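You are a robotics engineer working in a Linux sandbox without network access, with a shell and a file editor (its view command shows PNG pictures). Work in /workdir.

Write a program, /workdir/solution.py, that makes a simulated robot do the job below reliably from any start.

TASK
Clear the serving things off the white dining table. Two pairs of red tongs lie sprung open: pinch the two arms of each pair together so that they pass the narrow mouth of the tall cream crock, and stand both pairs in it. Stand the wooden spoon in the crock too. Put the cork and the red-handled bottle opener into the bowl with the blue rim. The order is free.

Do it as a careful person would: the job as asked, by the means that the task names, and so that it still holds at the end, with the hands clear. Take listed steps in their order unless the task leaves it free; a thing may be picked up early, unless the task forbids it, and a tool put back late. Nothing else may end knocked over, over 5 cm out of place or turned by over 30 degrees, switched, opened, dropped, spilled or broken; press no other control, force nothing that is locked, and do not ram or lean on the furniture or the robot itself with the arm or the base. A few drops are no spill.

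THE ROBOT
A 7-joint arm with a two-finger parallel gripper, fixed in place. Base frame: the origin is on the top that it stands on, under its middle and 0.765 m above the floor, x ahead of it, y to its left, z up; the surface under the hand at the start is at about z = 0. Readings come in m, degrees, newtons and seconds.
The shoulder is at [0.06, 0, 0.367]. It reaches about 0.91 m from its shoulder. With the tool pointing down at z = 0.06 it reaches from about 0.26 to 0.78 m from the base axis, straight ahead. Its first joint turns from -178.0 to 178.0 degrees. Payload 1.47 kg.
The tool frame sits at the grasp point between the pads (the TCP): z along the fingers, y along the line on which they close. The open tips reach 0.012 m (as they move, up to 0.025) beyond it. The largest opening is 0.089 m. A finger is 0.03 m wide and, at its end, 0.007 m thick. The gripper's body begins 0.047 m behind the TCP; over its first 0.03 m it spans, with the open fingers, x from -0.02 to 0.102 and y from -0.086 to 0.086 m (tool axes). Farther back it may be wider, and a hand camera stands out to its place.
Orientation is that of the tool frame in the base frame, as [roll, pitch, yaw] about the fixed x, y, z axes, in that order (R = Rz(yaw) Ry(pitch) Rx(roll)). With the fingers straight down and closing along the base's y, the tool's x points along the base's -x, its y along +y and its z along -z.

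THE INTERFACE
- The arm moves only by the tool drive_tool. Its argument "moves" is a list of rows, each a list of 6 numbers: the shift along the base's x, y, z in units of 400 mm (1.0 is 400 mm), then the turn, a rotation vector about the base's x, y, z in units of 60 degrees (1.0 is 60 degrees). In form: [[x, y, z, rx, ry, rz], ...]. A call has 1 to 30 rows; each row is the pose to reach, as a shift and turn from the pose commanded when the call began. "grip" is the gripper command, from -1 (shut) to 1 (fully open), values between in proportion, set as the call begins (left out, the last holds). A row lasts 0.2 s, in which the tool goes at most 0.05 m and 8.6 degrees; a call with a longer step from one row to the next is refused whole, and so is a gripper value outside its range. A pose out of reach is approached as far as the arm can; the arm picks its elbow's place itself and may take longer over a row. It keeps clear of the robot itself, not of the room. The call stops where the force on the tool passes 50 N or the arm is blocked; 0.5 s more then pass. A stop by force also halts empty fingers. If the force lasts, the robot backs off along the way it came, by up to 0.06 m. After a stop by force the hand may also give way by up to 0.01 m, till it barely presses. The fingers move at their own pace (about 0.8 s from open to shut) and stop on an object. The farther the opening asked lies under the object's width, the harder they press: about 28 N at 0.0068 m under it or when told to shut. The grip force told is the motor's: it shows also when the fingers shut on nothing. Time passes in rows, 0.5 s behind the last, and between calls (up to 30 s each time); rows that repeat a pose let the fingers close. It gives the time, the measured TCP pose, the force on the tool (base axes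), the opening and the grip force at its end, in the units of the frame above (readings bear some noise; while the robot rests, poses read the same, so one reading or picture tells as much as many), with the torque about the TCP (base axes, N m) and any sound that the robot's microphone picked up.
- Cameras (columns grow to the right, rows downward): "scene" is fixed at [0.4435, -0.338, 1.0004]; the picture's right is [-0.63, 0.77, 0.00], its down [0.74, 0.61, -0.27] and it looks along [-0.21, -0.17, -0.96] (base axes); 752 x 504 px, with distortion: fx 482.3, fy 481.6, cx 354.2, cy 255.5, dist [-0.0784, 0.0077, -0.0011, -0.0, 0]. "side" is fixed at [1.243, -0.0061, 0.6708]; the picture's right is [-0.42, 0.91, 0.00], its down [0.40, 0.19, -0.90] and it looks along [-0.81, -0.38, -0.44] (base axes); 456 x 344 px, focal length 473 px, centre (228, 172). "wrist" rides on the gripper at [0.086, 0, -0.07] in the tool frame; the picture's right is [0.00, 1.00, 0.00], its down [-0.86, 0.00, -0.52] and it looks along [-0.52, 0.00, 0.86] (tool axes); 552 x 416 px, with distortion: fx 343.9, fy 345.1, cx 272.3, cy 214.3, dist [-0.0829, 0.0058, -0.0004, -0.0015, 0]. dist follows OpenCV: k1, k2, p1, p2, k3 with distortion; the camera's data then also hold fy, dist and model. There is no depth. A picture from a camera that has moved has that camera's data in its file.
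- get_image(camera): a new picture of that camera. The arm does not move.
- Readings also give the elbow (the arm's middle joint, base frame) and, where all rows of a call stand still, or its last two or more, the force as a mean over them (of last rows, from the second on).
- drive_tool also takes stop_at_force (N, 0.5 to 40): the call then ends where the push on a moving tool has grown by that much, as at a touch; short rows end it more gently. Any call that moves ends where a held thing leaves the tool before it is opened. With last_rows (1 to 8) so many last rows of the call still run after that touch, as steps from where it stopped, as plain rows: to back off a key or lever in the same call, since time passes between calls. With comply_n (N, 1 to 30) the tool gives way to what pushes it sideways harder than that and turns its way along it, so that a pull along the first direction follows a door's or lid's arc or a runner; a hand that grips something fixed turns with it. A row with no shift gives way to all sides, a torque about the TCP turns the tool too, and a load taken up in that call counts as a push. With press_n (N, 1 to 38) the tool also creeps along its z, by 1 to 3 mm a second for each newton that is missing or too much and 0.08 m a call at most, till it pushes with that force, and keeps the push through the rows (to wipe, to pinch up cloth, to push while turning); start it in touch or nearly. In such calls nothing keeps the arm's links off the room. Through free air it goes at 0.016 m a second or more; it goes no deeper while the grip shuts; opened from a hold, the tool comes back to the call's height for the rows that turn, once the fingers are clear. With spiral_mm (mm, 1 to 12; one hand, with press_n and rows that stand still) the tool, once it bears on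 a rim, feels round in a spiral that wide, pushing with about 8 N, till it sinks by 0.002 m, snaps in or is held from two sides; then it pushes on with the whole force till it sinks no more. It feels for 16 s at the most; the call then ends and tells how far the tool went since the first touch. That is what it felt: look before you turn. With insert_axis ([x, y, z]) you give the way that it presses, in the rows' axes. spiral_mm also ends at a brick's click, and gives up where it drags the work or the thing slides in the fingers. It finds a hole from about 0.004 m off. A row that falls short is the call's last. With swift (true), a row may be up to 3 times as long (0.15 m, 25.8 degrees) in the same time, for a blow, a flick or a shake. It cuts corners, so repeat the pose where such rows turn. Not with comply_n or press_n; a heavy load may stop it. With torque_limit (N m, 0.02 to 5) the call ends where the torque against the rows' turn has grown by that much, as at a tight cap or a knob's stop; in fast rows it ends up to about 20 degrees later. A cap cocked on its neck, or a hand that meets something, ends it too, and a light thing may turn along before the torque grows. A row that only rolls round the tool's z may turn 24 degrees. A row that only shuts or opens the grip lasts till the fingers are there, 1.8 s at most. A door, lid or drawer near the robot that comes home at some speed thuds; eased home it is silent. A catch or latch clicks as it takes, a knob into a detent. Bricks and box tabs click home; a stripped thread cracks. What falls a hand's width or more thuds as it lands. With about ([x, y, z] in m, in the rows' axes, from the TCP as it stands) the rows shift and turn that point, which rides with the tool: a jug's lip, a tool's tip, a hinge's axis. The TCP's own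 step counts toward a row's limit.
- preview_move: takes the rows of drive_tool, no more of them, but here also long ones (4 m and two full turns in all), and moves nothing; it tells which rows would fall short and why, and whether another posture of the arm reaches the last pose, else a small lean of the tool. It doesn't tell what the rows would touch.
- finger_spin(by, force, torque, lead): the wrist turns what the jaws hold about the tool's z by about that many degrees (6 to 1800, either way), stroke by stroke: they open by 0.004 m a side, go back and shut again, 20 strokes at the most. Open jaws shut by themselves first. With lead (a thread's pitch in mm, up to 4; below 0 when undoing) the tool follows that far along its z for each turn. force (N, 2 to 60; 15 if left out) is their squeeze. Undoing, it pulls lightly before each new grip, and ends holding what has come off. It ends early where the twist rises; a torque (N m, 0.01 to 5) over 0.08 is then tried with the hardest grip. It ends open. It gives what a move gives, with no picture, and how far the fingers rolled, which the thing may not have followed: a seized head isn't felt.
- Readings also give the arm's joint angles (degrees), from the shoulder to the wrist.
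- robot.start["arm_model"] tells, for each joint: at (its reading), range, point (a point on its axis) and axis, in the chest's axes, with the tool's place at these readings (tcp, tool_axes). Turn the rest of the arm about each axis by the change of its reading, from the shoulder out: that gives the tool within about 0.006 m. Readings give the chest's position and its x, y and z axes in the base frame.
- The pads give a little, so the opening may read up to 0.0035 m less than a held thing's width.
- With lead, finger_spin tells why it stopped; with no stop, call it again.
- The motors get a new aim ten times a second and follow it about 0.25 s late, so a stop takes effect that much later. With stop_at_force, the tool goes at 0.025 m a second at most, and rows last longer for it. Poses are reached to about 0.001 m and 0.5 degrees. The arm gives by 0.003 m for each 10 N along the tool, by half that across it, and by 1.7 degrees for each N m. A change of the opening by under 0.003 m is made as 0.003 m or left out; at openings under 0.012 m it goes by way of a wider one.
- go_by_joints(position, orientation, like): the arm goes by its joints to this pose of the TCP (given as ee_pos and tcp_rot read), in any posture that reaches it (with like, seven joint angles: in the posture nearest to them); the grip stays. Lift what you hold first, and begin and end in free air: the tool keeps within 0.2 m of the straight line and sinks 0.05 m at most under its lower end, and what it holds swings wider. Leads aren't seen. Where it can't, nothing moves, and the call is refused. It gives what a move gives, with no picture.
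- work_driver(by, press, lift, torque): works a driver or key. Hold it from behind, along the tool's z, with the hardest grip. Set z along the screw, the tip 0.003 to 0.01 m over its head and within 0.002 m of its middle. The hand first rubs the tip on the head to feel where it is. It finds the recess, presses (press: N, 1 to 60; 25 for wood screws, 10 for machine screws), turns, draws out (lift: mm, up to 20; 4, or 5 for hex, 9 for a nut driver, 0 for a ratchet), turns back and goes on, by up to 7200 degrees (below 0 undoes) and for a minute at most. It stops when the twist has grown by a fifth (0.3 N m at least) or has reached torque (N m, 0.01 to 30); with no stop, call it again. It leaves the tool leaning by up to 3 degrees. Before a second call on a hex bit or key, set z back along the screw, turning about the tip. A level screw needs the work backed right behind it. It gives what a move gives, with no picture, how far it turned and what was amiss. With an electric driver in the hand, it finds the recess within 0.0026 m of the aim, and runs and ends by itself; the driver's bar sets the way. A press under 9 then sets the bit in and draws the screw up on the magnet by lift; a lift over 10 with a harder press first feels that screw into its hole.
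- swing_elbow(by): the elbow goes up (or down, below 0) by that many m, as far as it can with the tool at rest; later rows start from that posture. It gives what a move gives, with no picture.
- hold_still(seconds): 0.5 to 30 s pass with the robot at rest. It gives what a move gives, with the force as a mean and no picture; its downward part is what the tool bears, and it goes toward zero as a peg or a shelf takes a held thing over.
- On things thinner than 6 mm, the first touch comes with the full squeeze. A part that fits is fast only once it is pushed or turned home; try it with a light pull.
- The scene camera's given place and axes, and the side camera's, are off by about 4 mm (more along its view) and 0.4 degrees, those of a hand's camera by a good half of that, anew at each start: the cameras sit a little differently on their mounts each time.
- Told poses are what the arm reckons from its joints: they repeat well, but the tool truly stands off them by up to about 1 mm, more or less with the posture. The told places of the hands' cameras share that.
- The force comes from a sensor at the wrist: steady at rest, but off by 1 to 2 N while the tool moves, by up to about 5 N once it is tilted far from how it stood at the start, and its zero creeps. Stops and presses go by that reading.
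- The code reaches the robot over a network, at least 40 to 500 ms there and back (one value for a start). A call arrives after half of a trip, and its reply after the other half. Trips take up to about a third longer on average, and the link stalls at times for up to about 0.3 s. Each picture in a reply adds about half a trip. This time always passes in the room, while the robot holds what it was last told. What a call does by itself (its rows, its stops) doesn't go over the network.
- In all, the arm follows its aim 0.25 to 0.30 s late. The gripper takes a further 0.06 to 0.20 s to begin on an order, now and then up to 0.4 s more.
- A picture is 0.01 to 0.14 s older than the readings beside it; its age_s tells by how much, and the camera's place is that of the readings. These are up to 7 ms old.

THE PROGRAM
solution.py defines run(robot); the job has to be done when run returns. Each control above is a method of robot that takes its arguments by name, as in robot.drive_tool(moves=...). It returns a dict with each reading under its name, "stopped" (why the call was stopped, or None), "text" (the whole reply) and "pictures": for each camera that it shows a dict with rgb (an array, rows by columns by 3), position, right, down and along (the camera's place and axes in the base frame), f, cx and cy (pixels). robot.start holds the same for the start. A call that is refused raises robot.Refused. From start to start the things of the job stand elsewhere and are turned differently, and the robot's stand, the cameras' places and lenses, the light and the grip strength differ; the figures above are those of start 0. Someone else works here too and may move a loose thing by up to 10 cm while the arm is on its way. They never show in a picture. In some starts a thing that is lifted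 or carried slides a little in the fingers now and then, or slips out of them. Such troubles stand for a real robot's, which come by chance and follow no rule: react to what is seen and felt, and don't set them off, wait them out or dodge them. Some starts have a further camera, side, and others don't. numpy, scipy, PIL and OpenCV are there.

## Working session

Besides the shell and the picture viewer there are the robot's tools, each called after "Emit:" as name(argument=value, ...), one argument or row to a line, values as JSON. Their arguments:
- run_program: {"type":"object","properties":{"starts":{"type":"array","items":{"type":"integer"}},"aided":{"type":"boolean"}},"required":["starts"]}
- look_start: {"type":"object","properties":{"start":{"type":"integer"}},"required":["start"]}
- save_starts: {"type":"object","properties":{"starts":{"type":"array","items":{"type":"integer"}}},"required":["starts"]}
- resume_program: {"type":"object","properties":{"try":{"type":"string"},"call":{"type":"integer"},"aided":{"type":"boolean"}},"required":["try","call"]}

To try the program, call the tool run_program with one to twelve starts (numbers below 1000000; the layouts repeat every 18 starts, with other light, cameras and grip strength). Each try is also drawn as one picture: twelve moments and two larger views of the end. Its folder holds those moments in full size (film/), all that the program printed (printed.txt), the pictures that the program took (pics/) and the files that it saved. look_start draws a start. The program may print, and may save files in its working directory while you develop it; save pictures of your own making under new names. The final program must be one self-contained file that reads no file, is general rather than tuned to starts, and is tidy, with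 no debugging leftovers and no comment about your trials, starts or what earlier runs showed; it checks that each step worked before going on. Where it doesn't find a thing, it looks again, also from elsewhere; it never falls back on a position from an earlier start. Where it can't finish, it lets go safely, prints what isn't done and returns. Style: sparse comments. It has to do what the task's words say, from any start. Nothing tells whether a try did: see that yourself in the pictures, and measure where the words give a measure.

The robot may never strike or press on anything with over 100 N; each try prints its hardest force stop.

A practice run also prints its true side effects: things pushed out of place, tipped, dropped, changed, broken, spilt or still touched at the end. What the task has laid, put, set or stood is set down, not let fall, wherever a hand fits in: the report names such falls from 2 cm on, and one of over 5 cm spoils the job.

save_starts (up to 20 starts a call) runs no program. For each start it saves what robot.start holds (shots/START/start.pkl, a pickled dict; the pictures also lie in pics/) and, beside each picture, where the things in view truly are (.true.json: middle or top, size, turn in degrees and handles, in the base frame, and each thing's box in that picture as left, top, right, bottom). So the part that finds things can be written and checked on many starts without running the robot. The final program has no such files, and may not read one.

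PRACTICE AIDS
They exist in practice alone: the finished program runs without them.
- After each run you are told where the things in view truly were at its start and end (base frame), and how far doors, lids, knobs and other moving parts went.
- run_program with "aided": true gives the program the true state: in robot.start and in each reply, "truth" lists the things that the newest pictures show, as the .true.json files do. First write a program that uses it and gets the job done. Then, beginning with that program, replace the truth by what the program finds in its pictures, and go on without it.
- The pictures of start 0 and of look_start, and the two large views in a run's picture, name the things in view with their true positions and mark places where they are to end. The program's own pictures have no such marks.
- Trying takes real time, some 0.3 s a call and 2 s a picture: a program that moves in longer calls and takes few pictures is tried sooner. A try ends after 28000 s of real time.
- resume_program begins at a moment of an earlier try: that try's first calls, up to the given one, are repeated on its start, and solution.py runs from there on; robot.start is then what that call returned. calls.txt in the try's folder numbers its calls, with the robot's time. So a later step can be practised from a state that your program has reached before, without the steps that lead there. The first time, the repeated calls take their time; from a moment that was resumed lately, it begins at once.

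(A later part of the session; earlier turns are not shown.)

```bash
cd /workdir && wc -l src/*.py && cat src/10_base.py src/20_motion.py
```

```text
  247 src/10_base.py
  192 src/20_motion.py
  116 src/25_things.py
  363 src/30_vision.py
  155 src/35_plan.py
  126 src/38_world.py
  606 src/40_job.py
 1805 total
"""Clears the table: tongs and spoon into the crock, cork and bottle opener into the bowl."""
import collections
import contextlib
import copy
import functools
import itertools

import cv2
import numpy as np
from scipy.sparse.csgraph import dijkstra
from scipy.spatial import cKDTree
from scipy.spatial.transform import Rotation

X, Y, Z = np.eye(3)
rad = np.radians
inv = np.linalg.inv
norm = np.linalg.norm


class Trouble(Exception):
    """A step did not work."""


class NoWay(Trouble):
    """The arm has no clear way to do a step."""


# ---------------------------------------------------------------- geometry

def unit(v):
    return v / norm(v, axis=-1, keepdims=True)


def heading(angle):
    return np.array([np.cos(angle), np.sin(angle), 0.0])


def pose(place=(0, 0, 0), turn=(0, 0, 0)):
    T = np.eye(4)
    T[:3, :3] = Rotation.from_rotvec(turn).as_matrix()
    T[:3, 3] = place
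    return T


def frame(place, x, z):
    """The pose whose x axis is x and whose z axis is as near to z as can be."""
    x = unit(np.asarray(x, float))
    y = unit(np.cross(z, x))
    T = np.eye(4)
    T[:3] = np.c_[x, y, np.cross(x, y), place]
    return T


def carry(T, points):
    return points @ T[..., :3, :3].swapaxes(-1, -2) + T[..., None, :3, 3]


def spot(T, point):
    return T[:3, :3] @ point + T[:3, 3]


def raised(T, height):
    return pose(height * Z) @ T


def turn_between(A, B):
    return Rotation.from_matrix(B[..., :3, :3] @ A[..., :3, :3].swapaxes(-1, -2)).as_rotvec()


def blend(A, B, t):
    T = pose(turn=t * turn_between(A, B)) @ A
    T[:3, 3] = (1 - t) * A[:3, 3] + t * B[:3, 3]
    return T


def circle(radius, z=0.0, n=24):
    a = np.arange(n) * 2 * np.pi / n
    return np.c_[radius * np.cos(a), radius * np.sin(a), np.full(n, z)]


def revolve(profile, step=0.004):
    """Surface points of a round thing with this (radius, height) profile."""
    rings = [p for a, b in zip(profile, profile[1:])
             for p in np.linspace(a, b, int(norm(np.subtract(a, b)) / step) + 2)]
    return np.concatenate([circle(r, z, int(2 * np.pi * r / step) + 1) for r, z in rings])


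# ---------------------------------------------------------------- the arm

# Covering spheres in mm: link, x, y, z (from the shoulder, all joints at zero), radius.
LINKS = np.array([
    (0, 0, 0, -67, 55), (0, 0, 0, 0, 60), (1, 0, 65, 0, 58), (1, 0, 65, 53, 56), (1, 0, 45, 103, 56),
    (1, 0, 10, 153, 52), (1, 0, 0, 193, 50), (2, 10, 0, 223, 52), (2, 30, 15, 263, 55), (2, 52, 20, 293, 57),
    (3, 52, -50, 293, 55), (3, 15, -50, 323, 54), (3, -15, -45, 363, 54), (3, -25, -15, 403, 50),
    (3, -25, 0, 443, 46), (4, -25, 0, 478, 46), (4, -25, -35, 518, 40), (4, -25, -55, 558, 38),
    (4, -25, -60, 598, 38), (4, -25, -55, 636, 44), (5, -25, 14, 636, 52), (5, -60, 10, 636, 50),
    (5, -101, 0, 631, 48), (5, -101, 0, 673, 43), (5, -101, 0, 713, 43)])
# In the tool frame: the gripper's body, its plug box and the camera on its stalk.
PALM = np.array([s for y in (-1, 1) for s in (
    (0, 14 * y, -130, 39), (0, 16 * y, -100, 38), (0, 22 * y, -70, 27),
    (-42, 10 * y, -88, 22), (-42, 10 * y, -112, 22))]
    + [(90, 0, -77, 22), (68, 0, -98, 12), (50, 0, -112, 12)]) / 1000
OPEN = 0.089
FINGER_HALF = 0.015


def finger_reach(opening):
    """How far the tips stand beyond the TCP; they swing on 55 mm links."""
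    return np.sqrt(0.055 ** 2 - (opening / 2 - 0.009) ** 2) - 0.030


def hand_spheres(opening):
    """Rows of x, y, z, radius and the room to keep, in the tool frame."""
    tip, half = finger_reach(opening), opening / 2
    rows = [(*s, 0.006) for s in PALM]
    for side in (-1, 1):
        rows += [(x, side * (half + out), tip - back, r, 0.0) for x in (-0.011, 0, 0.011)
                 for out, back, r in ((.0035, .004, .004), (.004, .014, .0045), (.005, .026, .006), (.009, .04, .009))]
        rows += [(0, side * (half + 0.021), tip - 0.061, 0.019, 0.003),
                 (0, side * (half / 2 + 0.03), tip / 2 - 0.07, 0.019, 0.003)]
    return np.array(rows)


class Arm:
    def __init__(self, start):
        model = start["arm_model"]
        chest = np.eye(4)
        chest[:3] = np.c_[np.transpose(start["chest axes"]), start["chest position"]]
        self.low, self.high = rad(model["range"]).T
        self.tool = chest @ frame(model["tcp"], model["tool_axes"][0], model["tool_axes"][2])
        self._set_joints(carry(chest, np.array(model["point"])), unit(np.array(model["axis"]) @ chest[:3, :3].T))
        zero = self.frames(-rad(model["at"]))
        self.tool = zero[7]
        self._set_joints(*self._joints(zero))
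        self.shoulder = self.point[1]

    def _set_joints(self, point, axis):
        self.point, self.axis = point, axis
        self.cross = np.array([np.cross(np.eye(3), a) for a in axis])

    def _joints(self, F):
        R = F[..., :7, :3, :3]
        return (R @ self.point[..., None])[..., 0] + F[..., :7, :3, 3], (R @ self.axis[..., None])[..., 0]

    def frames(self, q):
        """The motions of the seven links, then the tool's pose."""
        a = q[..., None, None]
        R = np.eye(3) + np.sin(a) * self.cross + (1 - np.cos(a)) * (self.cross @ self.cross)
        F = np.zeros(q.shape[:-1] + (8, 4, 4))
        F[..., :7, :3, :3] = R
        F[..., :7, :3, 3] = self.point - (R @ self.point[..., None])[..., 0]
        F[..., 3, 3] = 1
        F[..., 7, :, :] = self.tool
        for j in range(1, 8):
            F[..., j, :, :] = F[..., j - 1, :, :] @ F[..., j, :, :]
        return F

    def tool_at(self, q):
        return self.frames(q)[..., 7, :, :]

    def solve(self, T, q, rounds):
        """Least-motion inverse kinematics for a batch; also tells which postures arrived."""
        for _ in range(rounds):
            F = self.frames(q)
            miss = np.c_[T[..., :3, 3] - F[:, 7, :3, 3], 0.3 * turn_between(F[:, 7], T)]
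            point, axis = self._joints(F)
            J = np.concatenate([np.cross(axis, F[:, 7:, :3, 3] - point), 0.3 * axis], -1)
            step = (J @ np.linalg.solve(J.swapaxes(1, 2) @ J + 1e-4 * np.eye(6), miss[..., None]))[..., 0]
            q = np.clip(q + step / np.maximum(1, np.abs(step).max(1, keepdims=True) / 0.5), self.low, self.high)
        return q, norm(miss, axis=1) < 0.001

    def stretch(self, T):
        """The share of the arm's length that these tool poses need at least."""
        wrist = T[..., :3, 3] - 0.247 * T[..., :3, 2] - self.shoulder
        axial = (wrist * T[..., :3, 2]).sum(-1)
        return np.hypot(axial, norm(np.cross(wrist, T[..., :3, 2]), axis=-1) - 0.076) / 0.649

    def seeds(self, T, rng):
        away = T[:, :3, 3] - 0.2 * T[:, :3, 2] - self.shoulder
        swing = rng.uniform(-1, 1, (len(T), 1))
        q = rad(rng.uniform([-10, 10, -10, 40, -100, -70, -140], [10, 50, 10, 120, 100, 130, 140], (len(T), 7))
                + swing * [-50, 0, 95, 0, -60, 0, 0] + np.abs(swing) * [0, 50, 0, 0, 0, 0, 0])
        q[:, 0] += np.arctan2(away[:, 1], away[:, 0])
        return q

    def spheres(self, F, hand):
        """Centres, radii and the room to keep, for the links and the given spheres of the tool."""
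        links = F[..., LINKS[:, 0], :3, :]
        centres = (links[..., :3] @ (LINKS[:, 1:4] / 1000 + self.shoulder)[..., None])[..., 0] + links[..., 3]
        return (np.concatenate([centres, carry(F[..., 7, :, :], hand[:, :3])], -2),
                np.r_[LINKS[:, 4] / 1000, hand[:, 3]], np.r_[np.full(len(LINKS), 0.012), hand[:, 4]])

    def apart(self, a, b):
        """How far the arm lies apart in two postures, from the elbow on."""
        centres = self.spheres(self.frames(np.array([a, b])), hand_spheres(OPEN))[0][:, 9:]
        return norm(centres[0] - centres[1], axis=1).max()

    @staticmethod
    def own_room(centres, radii):
        """The gap between what the wrist carries and the arm up to its forearm."""
        near, far = centres[..., :18, :], centres[..., len(LINKS) + 6:, :]
        squared = ((near ** 2).sum(-1)[..., None] + (far ** 2).sum(-1)[..., None, :]
                   - 2 * near @ far.swapaxes(-1, -2))
        return (np.sqrt(np.abs(squared)) - radii[:18, None] - radii[len(LINKS) + 6:]).min((-1, -2))


# ---------------------------------------------------------------- obstacles

STAND = np.array([(-0.17, -0.15, -0.1), (0.15, 0.23, 0.11)])
BOUQUET_TOP, BOUQUET_RADIUS, VASE_RADIUS = 0.435, 0.145, 0.047
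FAR = 0.05


class Room:
    """Free space: above the table, beside the robot's stand, the bouquet and a cloud of small things."""

    def __init__(self, bouquet, cloud=()):
        self.bouquet = bouquet
        self.tree = cKDTree(np.concatenate([[(9, 9, 9)], *cloud]))

    def distance(self, P):
        z = P[..., 2]
        stand = norm(np.maximum(np.maximum(STAND[0] - P, P - STAND[1]), 0), axis=-1)
        column = np.hypot(np.hypot(P[..., 0] - 0.06, P[..., 1]), np.maximum(z - 0.3, 0)) - 0.065
        r = norm(P[..., :2] - self.bouquet, axis=-1)
        side, top = r - BOUQUET_RADIUS + 0.02, z - BOUQUET_TOP + 0.02
        crown = np.where((side > 0) & (top > 0), np.hypot(side, top), np.maximum(side, top)) - 0.02
        crown = np.maximum(crown, 0.64 * (r - 0.05) - 0.77 * (z - 0.235))
        vase = np.maximum(r - VASE_RADIUS, z - 0.3)
        return np.minimum.reduce([stand, column, crown, vase])

    def gap(self, P, radii, keep):
        """The least spare room of sets of spheres, up to FAR."""
        need = radii + keep
        gaps = np.minimum(self.distance(P), P[..., 2]) - need
        for group, reach in ((need > 0.03, 0.08), (need <= 0.03, 0.03)):
            low = group & (P[..., 2] < 0.31 + reach + FAR)
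            near = self.tree.query(P[low], distance_upper_bound=reach + FAR)[0]
            gaps[low] = np.minimum(gaps[low], near - np.broadcast_to(need, gaps.shape)[low])
        return np.minimum(gaps.min(-1), FAR)

    def hand_gap(self, T, hand):
        return self.gap(carry(T, hand[:, :3]), hand[:, 3], hand[:, 4])

    def arm_gap(self, arm, q, hand):
        centres, radii, keep = arm.spheres(arm.frames(q), hand)
        return np.minimum(self.gap(centres[..., 5:, :], radii[5:], keep[5:]), arm.own_room(centres, radii))


# ---------------------------------------------------------------- planning

# Each track is a row of tool poses that begins in free air.
Ways = collections.namedtuple("Ways", "tracks prices")
JOINT_WEIGHT = np.array([1.2, 1.2, 0.8, 0.8, 0.5, 0.5, 0.35])


def gather(pairs):
    tracks, prices = zip(*pairs) if pairs else (np.zeros((0, 1, 4, 4)), ())
    return Ways(np.array(tracks), np.array(prices, float))


def joint_distance(a, b):
    return norm((a - b) * JOINT_WEIGHT, axis=-1)


class Planner:
    def __init__(self, arm):
        self.arm = arm
        self.rng = np.random.default_rng(1)

    def shortlist(self, room, ways, hand, count):
        """The cheapest ways that are in reach and clear for the hand, and their prices."""
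        stretch = self.arm.stretch(ways.tracks).max(1)
        prices = ways.prices + 400 * np.maximum(stretch - 0.93, 0) ** 2
        order = np.argsort(prices, kind="stable")
        order = order[(stretch[order] < 0.988) & np.isfinite(prices[order])]
        able = np.zeros(0, int)
        while len(order) and len(able) < count:
            batch, order = order[:100], order[100:]
            batch = batch[room.hand_gap(ways.tracks[batch, -1], hand) > 0]
            able = np.r_[able, batch[room.hand_gap(ways.tracks[batch], hand).min(1) > 0]]
        prices[able] += 25 * np.maximum(0.012 - room.hand_gap(ways.tracks[able], hand[:len(PALM)]).min(1), 0)
        return able[np.argsort(prices[able], kind="stable")[:count]], prices

    def postures(self, room, ways, hand, now):
        """Clear postures for the best ways: each one's way, the joints along it, and a cost."""
        arm, tracks = self.arm, ways.tracks
        able, prices = self.shortlist(room, ways, hand, 60)
        which = np.repeat(able, max(16, 240 // max(len(able), 1)))
        if len(which):
            seeds = arm.seeds(tracks[which, 0], self.rng)
            seeds[np.unique(which, return_index=True)[1]] = now
            q, ok = arm.solve(tracks[which, 0], seeds, 22)
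            which, path = which[ok], [q[ok]]
        if not len(which):
            return which, np.zeros((0, tracks.shape[1], 7)), np.zeros(0)
        good = np.ones(len(which), bool)
        for k in range(1, tracks.shape[1]):
            q, ok = arm.solve(tracks[which, k], path[-1], 6)
            good &= ok & (np.abs(q - path[-1]).max(1) < rad(30))
            path.append(q)
        path = np.stack(path, 1)
        slack = np.minimum(path - arm.low, arm.high - path).min((1, 2))
        good &= (slack > rad(12)) & (path[..., 3].min(1) > rad(35)) & (np.abs(path[..., 2]).max(1) < rad(110))
        which, path, slack = which[good], path[good], slack[good]
        if not len(which):
            return which, path, np.zeros(0)
        gap = room.arm_gap(arm, path, hand).min(1)
        links = room.arm_gap(arm, path, hand[:7]).min(1)
        cost = (prices[which] + 60 * np.maximum(0.025 - links, 0) + 3 * np.maximum(rad(30) - slack, 0)
                + 0.15 * np.abs(path[:, 0, [2, 4]]).sum(1)
                + 0.15 * joint_distance(path[:, 0], now))
        return which[gap > 0], path[gap > 0], cost[gap > 0]

    def straight(self, room, q, poses, hand):
        """The gaps on the way from the posture q straight through these poses, and the posture at the end."""
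        path = [q]
        for B in poses:
            A = self.arm.tool_at(path[-1])
            steps = int(max(norm(B[:3, 3] - A[:3, 3]) / 0.02, norm(turn_between(A, B)) / 0.08)) + 1
            for t in np.linspace(0, 1, steps + 1)[1:]:
                q, ok = self.arm.solve(blend(A, B, t)[None], path[-1][None], 4)
                slack = np.minimum(q - self.arm.low, self.arm.high - q).min()
                if not ok[0] or slack < rad(4) or np.abs(q - path[-1]).max() > rad(20):
                    return np.array([0, -np.inf]), q[0]
                path.append(q[0])
        return room.arm_gap(self.arm, np.array(path), hand), path[-1]

    def route(self, room, a, b, hand, toll=None):
        """Joint waypoints from a to b, by a lazily checked roadmap; toll prices the tool's poses."""
        arm, rng = self.arm, self.rng
        spare = np.minimum(room.arm_gap(arm, np.array([a, b]), hand) - 0.002, 0.02)

        def price(p, q):
            way = np.linspace(p, q, int(joint_distance(p, q) / 0.045) + 3)
            need = np.minimum(0.02, np.minimum(spare[0] + 0.05 * joint_distance(way, a),
                                               spare[1] + 0.05 * joint_distance(way, b)))
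            if (room.arm_gap(arm, way, hand) < need).any():
                return np.inf
            return 0.15 + joint_distance(p, q) * (1 + (toll(arm.tool_at(way)) if toll else 0))

        direct = price(a, b)
        if direct < 0.2 + 1.15 * joint_distance(a, b):
            return [a, b]
        A, B = arm.tool_at(a), arm.tool_at(b)
        for count, spread in ((120, 0.25), (260, 0.6)):
            t = np.clip(rng.uniform(-0.2, 1.2, count), 0, 1)
            seeds = a + t[:, None] * (b - a)
            poses = np.array([pose(rng.normal(0, 0.15 * spread, 3) + rng.uniform(0, 0.2 + spread / 3) * Z)
                              @ blend(A, B, s) for s in t])
            nodes = np.r_[arm.solve(poses, seeds, 12)[0],
                          seeds + rng.normal(0, spread, (count, 7)) - rng.uniform(0, 0.6, (count, 1)) * np.eye(7)[1]]
            nodes = nodes[(np.minimum(nodes - arm.low, arm.high - nodes).min(1) > rad(10)) & (nodes[:, 3] > rad(22))]
            nodes = np.r_[[a, b], nodes[room.arm_gap(arm, nodes, hand) > 0.025]]
            cost = 0.15 + joint_distance(nodes[:, None], nodes)
            if toll:
                own = np.array([toll(T[None]) for T in arm.tool_at(nodes)])
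                cost += (cost - 0.15) * (own[:, None] + own) / 2
            known = np.zeros(cost.shape, bool)
            cost[0, 1], known[0, 1] = direct, True
            for _ in range(900):
                total, before = dijkstra(cost, indices=0, return_predecessors=True)
                if not np.isfinite(total[1]):
                    break
                way = [1]
                while way[0]:
                    way.insert(0, before[way[0]])
                open_edges = [(i, j) for i, j in zip(way, way[1:]) if not known[i, j]]
                if not open_edges:
                    return list(nodes[way])
                for i, j in open_edges:
                    cost[i, j] = cost[j, i] = price(nodes[i], nodes[j])
                    known[i, j] = known[j, i] = True
            if np.isfinite(direct):
                return [a, b]
        raise NoWay("no clear way for the arm")


# ---------------------------------------------------------------- driving

class Driver:
    def __init__(self, robot, arm):
        self.robot, self.arm = robot, arm
        self.reading = robot.start

    @property
    def tool(self):
        turn = Rotation.from_euler("xyz", self.reading["tcp_rot"], degrees=True)
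        return pose(self.reading["ee_pos"], turn.as_rotvec())

    @property
    def joints(self):
        return rad(self.reading["joint angles"])

    @property
    def opening(self):
        return self.reading["grip_width"]

    @property
    def force(self):
        return np.array(self.reading["force"])

    def rest(self, seconds=0.5):
        self.reading = self.robot.hold_still(seconds=seconds)

    def grip(self, opening):
        order = float(np.clip(2 * opening / OPEN - 1, -1, 1))
        self.reading = self.robot.drive_tool(moves=[[0] * 6] * 3, grip=order)

    def through(self, poses, speed=0.12, guard=None):
        """Straight moves through these poses; tells why the robot stopped early, or None."""
        rows, last = [], self.tool
        for T in poses:
            steps = max(norm(T[:3, 3] - last[:3, 3]) / (0.2 * speed),
                        norm(turn_between(last, T)) / min(rad(7), 0.9 * speed))
            rows += [blend(last, T, t) for t in np.linspace(0, 1, int(steps) + 2)[1:]]
            last = T
        rows.append(last)
        options = {"stop_at_force": guard} if guard else {}
        for part in np.array_split(rows, -(-len(rows) // 30)):
            here = self.tool
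            moves = np.c_[(part[:, :3, 3] - here[:3, 3]) / 0.4, turn_between(here, part) / rad(60)]
            self.reading = self.robot.drive_tool(moves=moves.tolist(), **options)
            if self.reading["stopped"]:
                return self.reading["stopped"]
        return None

    def swing(self, a, b, splits=2):
        """A joint move, in halves if the robot refuses it; tells why the robot stopped early, or None."""
        T = self.arm.tool_at(b)
        angles = Rotation.from_matrix(T[:3, :3]).as_euler("xyz", degrees=True)
        try:
            self.reading = self.robot.go_by_joints(position=T[:3, 3].tolist(), orientation=angles.tolist(),
                                                   like=np.degrees(b).tolist())
        except self.robot.Refused:
            if not splits:
                return self.through([T])
            return self.swing(a, (a + b) / 2, splits - 1) or self.swing((a + b) / 2, b, splits - 1)
        return self.reading["stopped"]
```

```bash
cd /workdir && cat src/35_plan.py src/25_things.py
```

```text
# ---------------------------------------------------------------- ways to take and to set down

Slot = collections.namedtuple("Slot", "entry leans")
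# Lines in the crock, by their offsets at the floor and at the rim: ahead of the hand and to its left.
# Each thing enters behind the last and is leant forward to keep the mouth free; the second tongs lean
# back and aside, so that the two hinges pass each other.
SPOON_SLOT = Slot(((0.008, 0), (0.002, 0)), [((0.008, 0), (0.017, 0.021))])
TONGS_SLOTS = (Slot(((-0.026, -0.004), (-0.013, -0.003)), [((-0.02, -0.003), (0.018, -0.006))]),
               Slot(((-0.026, 0), (-0.015, 0)),
                    [((-0.013, -0.003), (-0.024, 0.012)), ((-0.025, 0), (-0.022, -0.014)), ((-0.022, 0), (-0.024, 0.01))]))
DODGES = ((0, 0), (0.006, 0), (-0.005, 0), (0.002, -0.007), (0.002, 0.007), (0.012, 0))
HOVER = 0.23
BOWL_RELEASE = 0.01


def about(point, turn):
    return pose(point) @ pose(turn=turn) @ pose(-np.asarray(point))


def shifted(T, shift):
    return pose(shift) @ T


def track_to(T, back):
    return np.stack([shifted(T, back), shifted(T, back / 2), T], -3)


def carried(kind, grip):
    return np.c_[carry(grip, kind.spheres[:, :3]), kind.spheres[:, 3:]]


def cork_grips(thing):
    """Tool poses, with prices, for an upright cork."""
    return [(tool_on(thing.middle + up * Z, heading(rad(a)), rad(pitch), flip, 0.009 + up), abs(pitch - 70) / 100 + 8 * up)
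            for a in range(0, 360, 10) for pitch in (90, 75, 60, 48, 38, 29) for flip in (1, -1) for up in (0, 0.015)]


def lying_grips(thing, final):
    """Tool poses, with prices, across a lying thing; one for the crock is taken slantwise at its back end."""
    kind, along = thing.kind, unit(thing.at[:3, 0] * (1, 1, 0))
    pitches, rolls, flips, ideal = (35, 45, 60, 75, 90, 105, 120, 135, 145), (0,), (1, -1), (kind.balance, 90, 100)
    if kind is CORK:
        stations = (0,)
    elif kind is OPENER:
        stations, rolls, ideal = (0.025, 0.04, 0.055, 0.07), (0, -10, 10, -18, 18), (0.045, 90, 100)
    elif final:
        stations = (0.08, 0.07, 0.06) if kind is SPOON else (0.03,)
        pitches, flips, ideal = (54, 59, 64, 68), (-1,), (stations[0], 68 if kind is SPOON else 63, 12)
    else:
        stations = (0.03, 0.06, 0.09, 0.115) + (0.15, 0.19) * (kind is SPOON)
    tools = []
    for station, pitch, roll, flip in itertools.product(stations, pitches, rolls, flips):
        point = spot(thing.at, station * X)
        lowest = 0.001 + (kind.span / 2 + 0.005) * abs(np.sin(rad(roll)))
        tools.append((about(point, rad(roll) * along) @ tool_on(point, along, rad(pitch), flip, lowest),
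                      6 * abs(station - ideal[0]) + abs(pitch - ideal[1]) / ideal[2] + abs(roll) / 40))
    return tools


def grips(thing, final):
    """Ways to take the thing; those that are not final only serve to lay it elsewhere."""
    tools = cork_grips(thing) if abs(thing.at[2, 0]) > 0.7 else lying_grips(thing, final)
    return gather([(track_to(T, 0.07 * unit(Z - slant * T[:3, 2])), price + 0.05 * slant)
                   for T, price in tools for slant in (0, 3)])


def grip_of(thing, tool):
    """The thing's pose in the tool once the pads have centred it; a cork's y axis is laid along the tool's."""
    grip = inv(tool) @ thing.at
    along = grip[:3, 0] * (1, 0, 1)
    return frame(grip[:3, 3] * (1, 0, 1), along, np.cross(along, Y) if thing.kind is CORK else grip[:3, 2])


def grip_opening(kind, grip):
    """Wide enough to come down around the thing where this grip takes it."""
    return kind.span + (kind is TONGS) * max(inv(grip)[0, 3] - 0.03, 0) * 2 * TONGS_OPEN


def followed(track, before, now):
    """The track moved along with its thing, or None if the thing lies much otherwise than before."""
    a, b = before.at[:3, 0], now.at[:3, 0]
    if a @ b < np.cos(rad(8)) or norm(now.middle - before.middle) > 0.025:
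        return None
    return shifted(about(before.middle, np.cross(a, b)[2] * Z), (now.middle - before.middle) * (1, 1, 0)) @ track


@functools.cache
def bowl_poses(kind):
    """Poses in which the thing touches the inside of a bowl at the origin, priced by how far it would settle.

    The opener is longer than the bowl is wide, so it goes in slantwise with one end on the bottom."""
    if kind is CORK:
        places = [(0, 0), *circle(0.02, 0, 8)[:, :2], *circle(0.03, 0, 12)[:, :2], *circle(0.037, 0, 12)[:, :2]]
        choices = itertools.product(range(-180, 180, 15), (0,), places)
    else:
        choices = [(side * slope, roll, (-side * out, 0)) for side, slope, roll, out in itertools.product(
            (1, -1), (27, 33, 39, 46), (0, -20, 20, -35, 35), (0.018, 0.027, 0.036))]
    poses, prices = [], []
    for slope, roll, place in choices:
        T = pose((*place, 0), rad(slope) * Y) @ pose(turn=rad(roll) * X) @ pose(-(kind.back + kind.tip) / 2 * X)
        cloud = carry(T, kind.cloud)
        radius = norm(cloud[:, :2], axis=1)
        T = raised(T, (np.where(radius < 0.069, np.interp(radius, *BOWL_INSIDE.T), 0) - cloud[:, 2]).max())
        for a, drop in itertools.product(rad(np.arange(0, 360, 15)), (0.002, 0.007, 0.012)):
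            poses.append(pose(drop * Z, a * Z) @ T)
            prices.append(50 * (spot(T, kind.balance * X)[2] + drop) + abs(roll) / 100)
    return np.array(poses), np.array(prices) - min(prices)


def into_bowl(kind, grip, bowl, taken):
    """Ways to lay the held thing in the bowl, clear of the points in it that are taken."""
    poses, prices = bowl_poses(kind)
    useful = (poses[:, 2, :3] @ grip[2, :3] < -0.45) & (prices < 1.6)
    poses, prices = poses[useful], prices[useful]
    tools = poses @ inv(grip)
    if len(taken):
        tips = hand_spheres(kind.held_width + BOWL_RELEASE)[len(PALM):]
        spheres = np.r_[carried(kind, grip), tips[tips[:, 3] < 0.005]]
        near = cKDTree(taken[:, :2]).query(carry(tools, spheres[:, :3])[..., :2], distance_upper_bound=0.03)[0]
        prices = prices + 90 * np.maximum(spheres[:, 3] + 0.004 - near, 0).max(1)
    return Ways(track_to(shifted(tools, np.r_[bowl, 0]), 0.09 * Z), prices + 0.4 * np.maximum(-tools[:, 2, 0], 0))


def standing(kind, crock, bearing, line):
    """The thing's pose on this line in the crock, with its tip on the floor."""
    floor = pose((*crock, 0), bearing * Z)
    low, high = spot(floor, (*line[0], CROCK_FLOOR)), spot(floor, (*line[1], CROCK_RIM))
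    return frame(low, low - high, -heading(bearing)) @ pose(-kind.tip * X)


def drawn_out(T, length):
    return T @ pose(-length * X)


def into_crock(kind, grip, crock, bearings, slot):
    """Ways into the crock and away. They begin beside it, where the hand's camera sees the rim."""
    pairs = []
    for bearing, price in bearings:
        entry = standing(kind, crock, bearing, slot.entry)
        down = [drawn_out(entry, length) @ inv(grip) for length in (HOVER, 0.15, 0.075, 0)]
        leant = standing(kind, crock, bearing, slot.leans[0]) @ inv(grip)
        ahead, left = heading(bearing), heading(bearing + np.pi / 2)
        for side, back in itertools.product((0.125, -0.125), (0.11, 0.07)):
            beside = [shifted(down[0], share * side * left - (0.07 + share * (back - 0.07)) * ahead) for share in (1, 0.5, 0)]
            pairs.append(([*beside, *down, leant, leant @ pose(-0.09 * Z)], price + 4 * (0.11 - back)))
    return gather(pairs)


def on_rim(crock, direction):
    """Ways to pinch the crock's wall on the side to which it is to be drawn; so it slides without tipping."""
    point, tangent = np.r_[crock, CROCK_RIM - 0.007] + 0.041 * direction, np.cross(Z, direction)
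    return gather([(track_to(tool_on(point, tangent, rad(pitch), flip, CROCK_RIM - 0.02), 0.06 * Z), abs(pitch - 90) / 100)
                   for pitch in (90, 80, 100, 70, 110, 60, 120) for flip in (1, -1)])


# ---------------------------------------------------------------- the things

CROCK_RIM, CROCK_FLOOR, CROCK_NECK = 0.200, 0.005, 0.0365
CROCK = revolve([(0.056, 0.01), (0.056, 0.16), (0.046, 0.182), (0.045, 0.2), (0.04, 0.201), (CROCK_NECK, 0.188)], 0.006)
BOWL_RIM, BOWL_RADIUS = 0.065, 0.0655
BOWL_INSIDE = np.array([(0, 0.007), (0.03, 0.007), (0.044, 0.016), (0.054, 0.028), (0.059, 0.042), (0.063, BOWL_RIM)])
BOWL = revolve([*BOWL_INSIDE, (0.068, BOWL_RIM), (0.062, 0.03)])
TONGS_OPEN, TONGS_SHUT = rad(6.15), rad(-1.1)


def rod(x0, r0, x1, r1):
    return np.r_[circle(r0, x0, 10), circle(r1, x1, 10)][:, [2, 0, 1]]


def plate(outline, thickness):
    """An upright plate, from (x, half height) pairs."""
    return np.array([(x, y * thickness / 2, z * h) for x, h in outline for y in (-1, 1) for z in (-1, 1)])


Shape = collections.namedtuple("Shape", "colour coloured steel")


def tongs_shape(spread):
    """The hinge is the origin, the tips lie along x."""
    red = [np.concatenate([circle(r, side * z, 12) for r, z in ((0.0083, 0.0094), (0.0083, 0.0137), (0.0073, 0.0146))])
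           for side in (-1, 1)]
    steel = [np.r_[circle(0.0072, -0.009, 12), circle(0.0072, 0.009, 12)]]
    ring = [carry(pose(-0.0133 * X, a * Z), circle(0.0022, 0, 6)[:, [0, 2, 1]] + 0.0064 * X)
            for a in rad(np.arange(0, 361, 40))]
    red += [np.r_[a, b] for a, b in zip(ring, ring[1:])]
    for side in (-1, 1):
        arm = pose(turn=side * spread * Z) @ pose(side * 0.0064 * Y)
        tip = [(0.202, 0.007), (0.228, 0.0145), (0.245, 0.0145), (0.256, 0.009), (0.261, 0.002)]
        red += [carry(arm, plate([(0.022, 0.009), (0.16, 0.009)], 0.0034)), carry(arm, plate(tip, 0.0035))]
        steel += [carry(arm, plate([(a, 0.008), (b, 0.008)], 0.003)) for a, b in ((0.004, 0.022), (0.16, 0.202))]
    return Shape("red", red, steel)


def spoon_shape():
    oval = circle(1, 0, 16) * (0.043, 0.024, 0)
    handle = np.r_[rod(0, 0.002, 0.002, 0.0046), rod(0.006, 0.0062, 0.217, 0.0053)]
    return Shape("wood", [handle, np.r_[oval + (0.256, 0, 0.006), 0.6 * oval + (0.256, 0, -0.004)]], [])


def opener_shape():
    head = np.array([(x, y * s, z) for x, y in ((0.1, 0.008), (0.11, 0.02), (0.14, 0.018))
                     for s in (-1, 1) for z in (-0.003, 0.003)])
    handle = np.r_[rod(0, 0.007, 0.012, 0.0105), rod(0.035, 0.011, 0.088, 0.008)]
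    return Shape("red", [handle], [rod(0.088, 0.007, 0.1, 0.006), head])


def fill(parts, step=0.005):
    """Points all over convex parts."""
    points = np.concatenate([np.linspace(a, b, int(norm(a - b) / step * 1.5) + 2)
                             for part in parts for a, b in itertools.combinations(part, 2)])
    return points[np.unique(np.round(points / step), axis=0, return_index=True)[1]]


def chain(*runs):
    """Spheres along x, as (from, to, radius) runs."""
    return np.array([(x, 0, 0, r, 0.0) for a, b, r in runs for x in np.linspace(a, b, int((b - a) / 0.025) + 2)])


class Kind:
    """Shape, look and handling of one kind of thing. Its x axis runs to the end that goes in first."""

    def __init__(self, name, count, sure, shape, height, ends, balance, widths, spheres, pinched=None):
        self.name, self.count, self.sure = name, count, sure
        self.shape, self.held_shape = shape, pinched or shape
        self.cloud = fill(shape.coloured + shape.steel)
        self.height = height
        self.back, self.tip = ends
        self.balance = balance
        self.held_width, self.span = widths
        self.spheres = spheres


TONGS = Kind("tongs", 2, 0.52, tongs_shape(TONGS_OPEN), 0.015, (-0.022, 0.261), 0.115, (0.015, 0.052),
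             chain((0, 0.25, 0.015)), tongs_shape(TONGS_SHUT))
SPOON = Kind("wooden spoon", 1, 0.55, spoon_shape(), 0.006, (0, 0.299), 0.165, (0.012, 0.038),
             chain((0, 0.21, 0.008), (0.24, 0.275, 0.024)))
OPENER = Kind("bottle opener", 1, 0.62, opener_shape(), 0.011, (0, 0.14), 0.065, (0.021, 0.048),
              chain((0.01, 0.09, 0.011), (0.12, 0.12, 0.021)))
CORK = Kind("cork", 1, 0.42, Shape("wood", [rod(-0.022, 0.0115, 0.022, 0.0115)], []), 0.0115, (-0.022, 0.022), 0.0,
            (0.023, 0.05), chain((-0.011, 0.011, 0.016)))


class Thing:
    def __init__(self, kind, at):
        self.kind, self.at = kind, at

    @property
    def cloud(self):
        return carry(self.at, self.kind.cloud)

    @property
    def middle(self):
        return spot(self.at, self.kind.balance * X)

    def mask(self, view):
        return view.silhouette(self.kind.shape.coloured + self.kind.shape.steel, self.at)


def tool_on(point, along, pitch, flip, lowest):
    """The tool over a point, closing across 'along', with its z 'pitch' down from that direction.

    The pads cover the point as well as they can without the tips going under 'lowest'."""
    z = np.cos(pitch) * along - np.sin(pitch) * Z
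    x = np.sin(pitch) * along + np.cos(pitch) * Z
    height = point[2] - lowest
    inside = min(FINGER_HALF, height / 2 / max(abs(x[2]), 1e-6))
    depth = min((height - inside * abs(x[2])) / -z[2], 0.014)
    place = point + (FINGER_HALF - inside) * np.sign(x[2]) * x + (depth - finger_reach(0.018)) * z
    return frame(place, flip * x, z)
```

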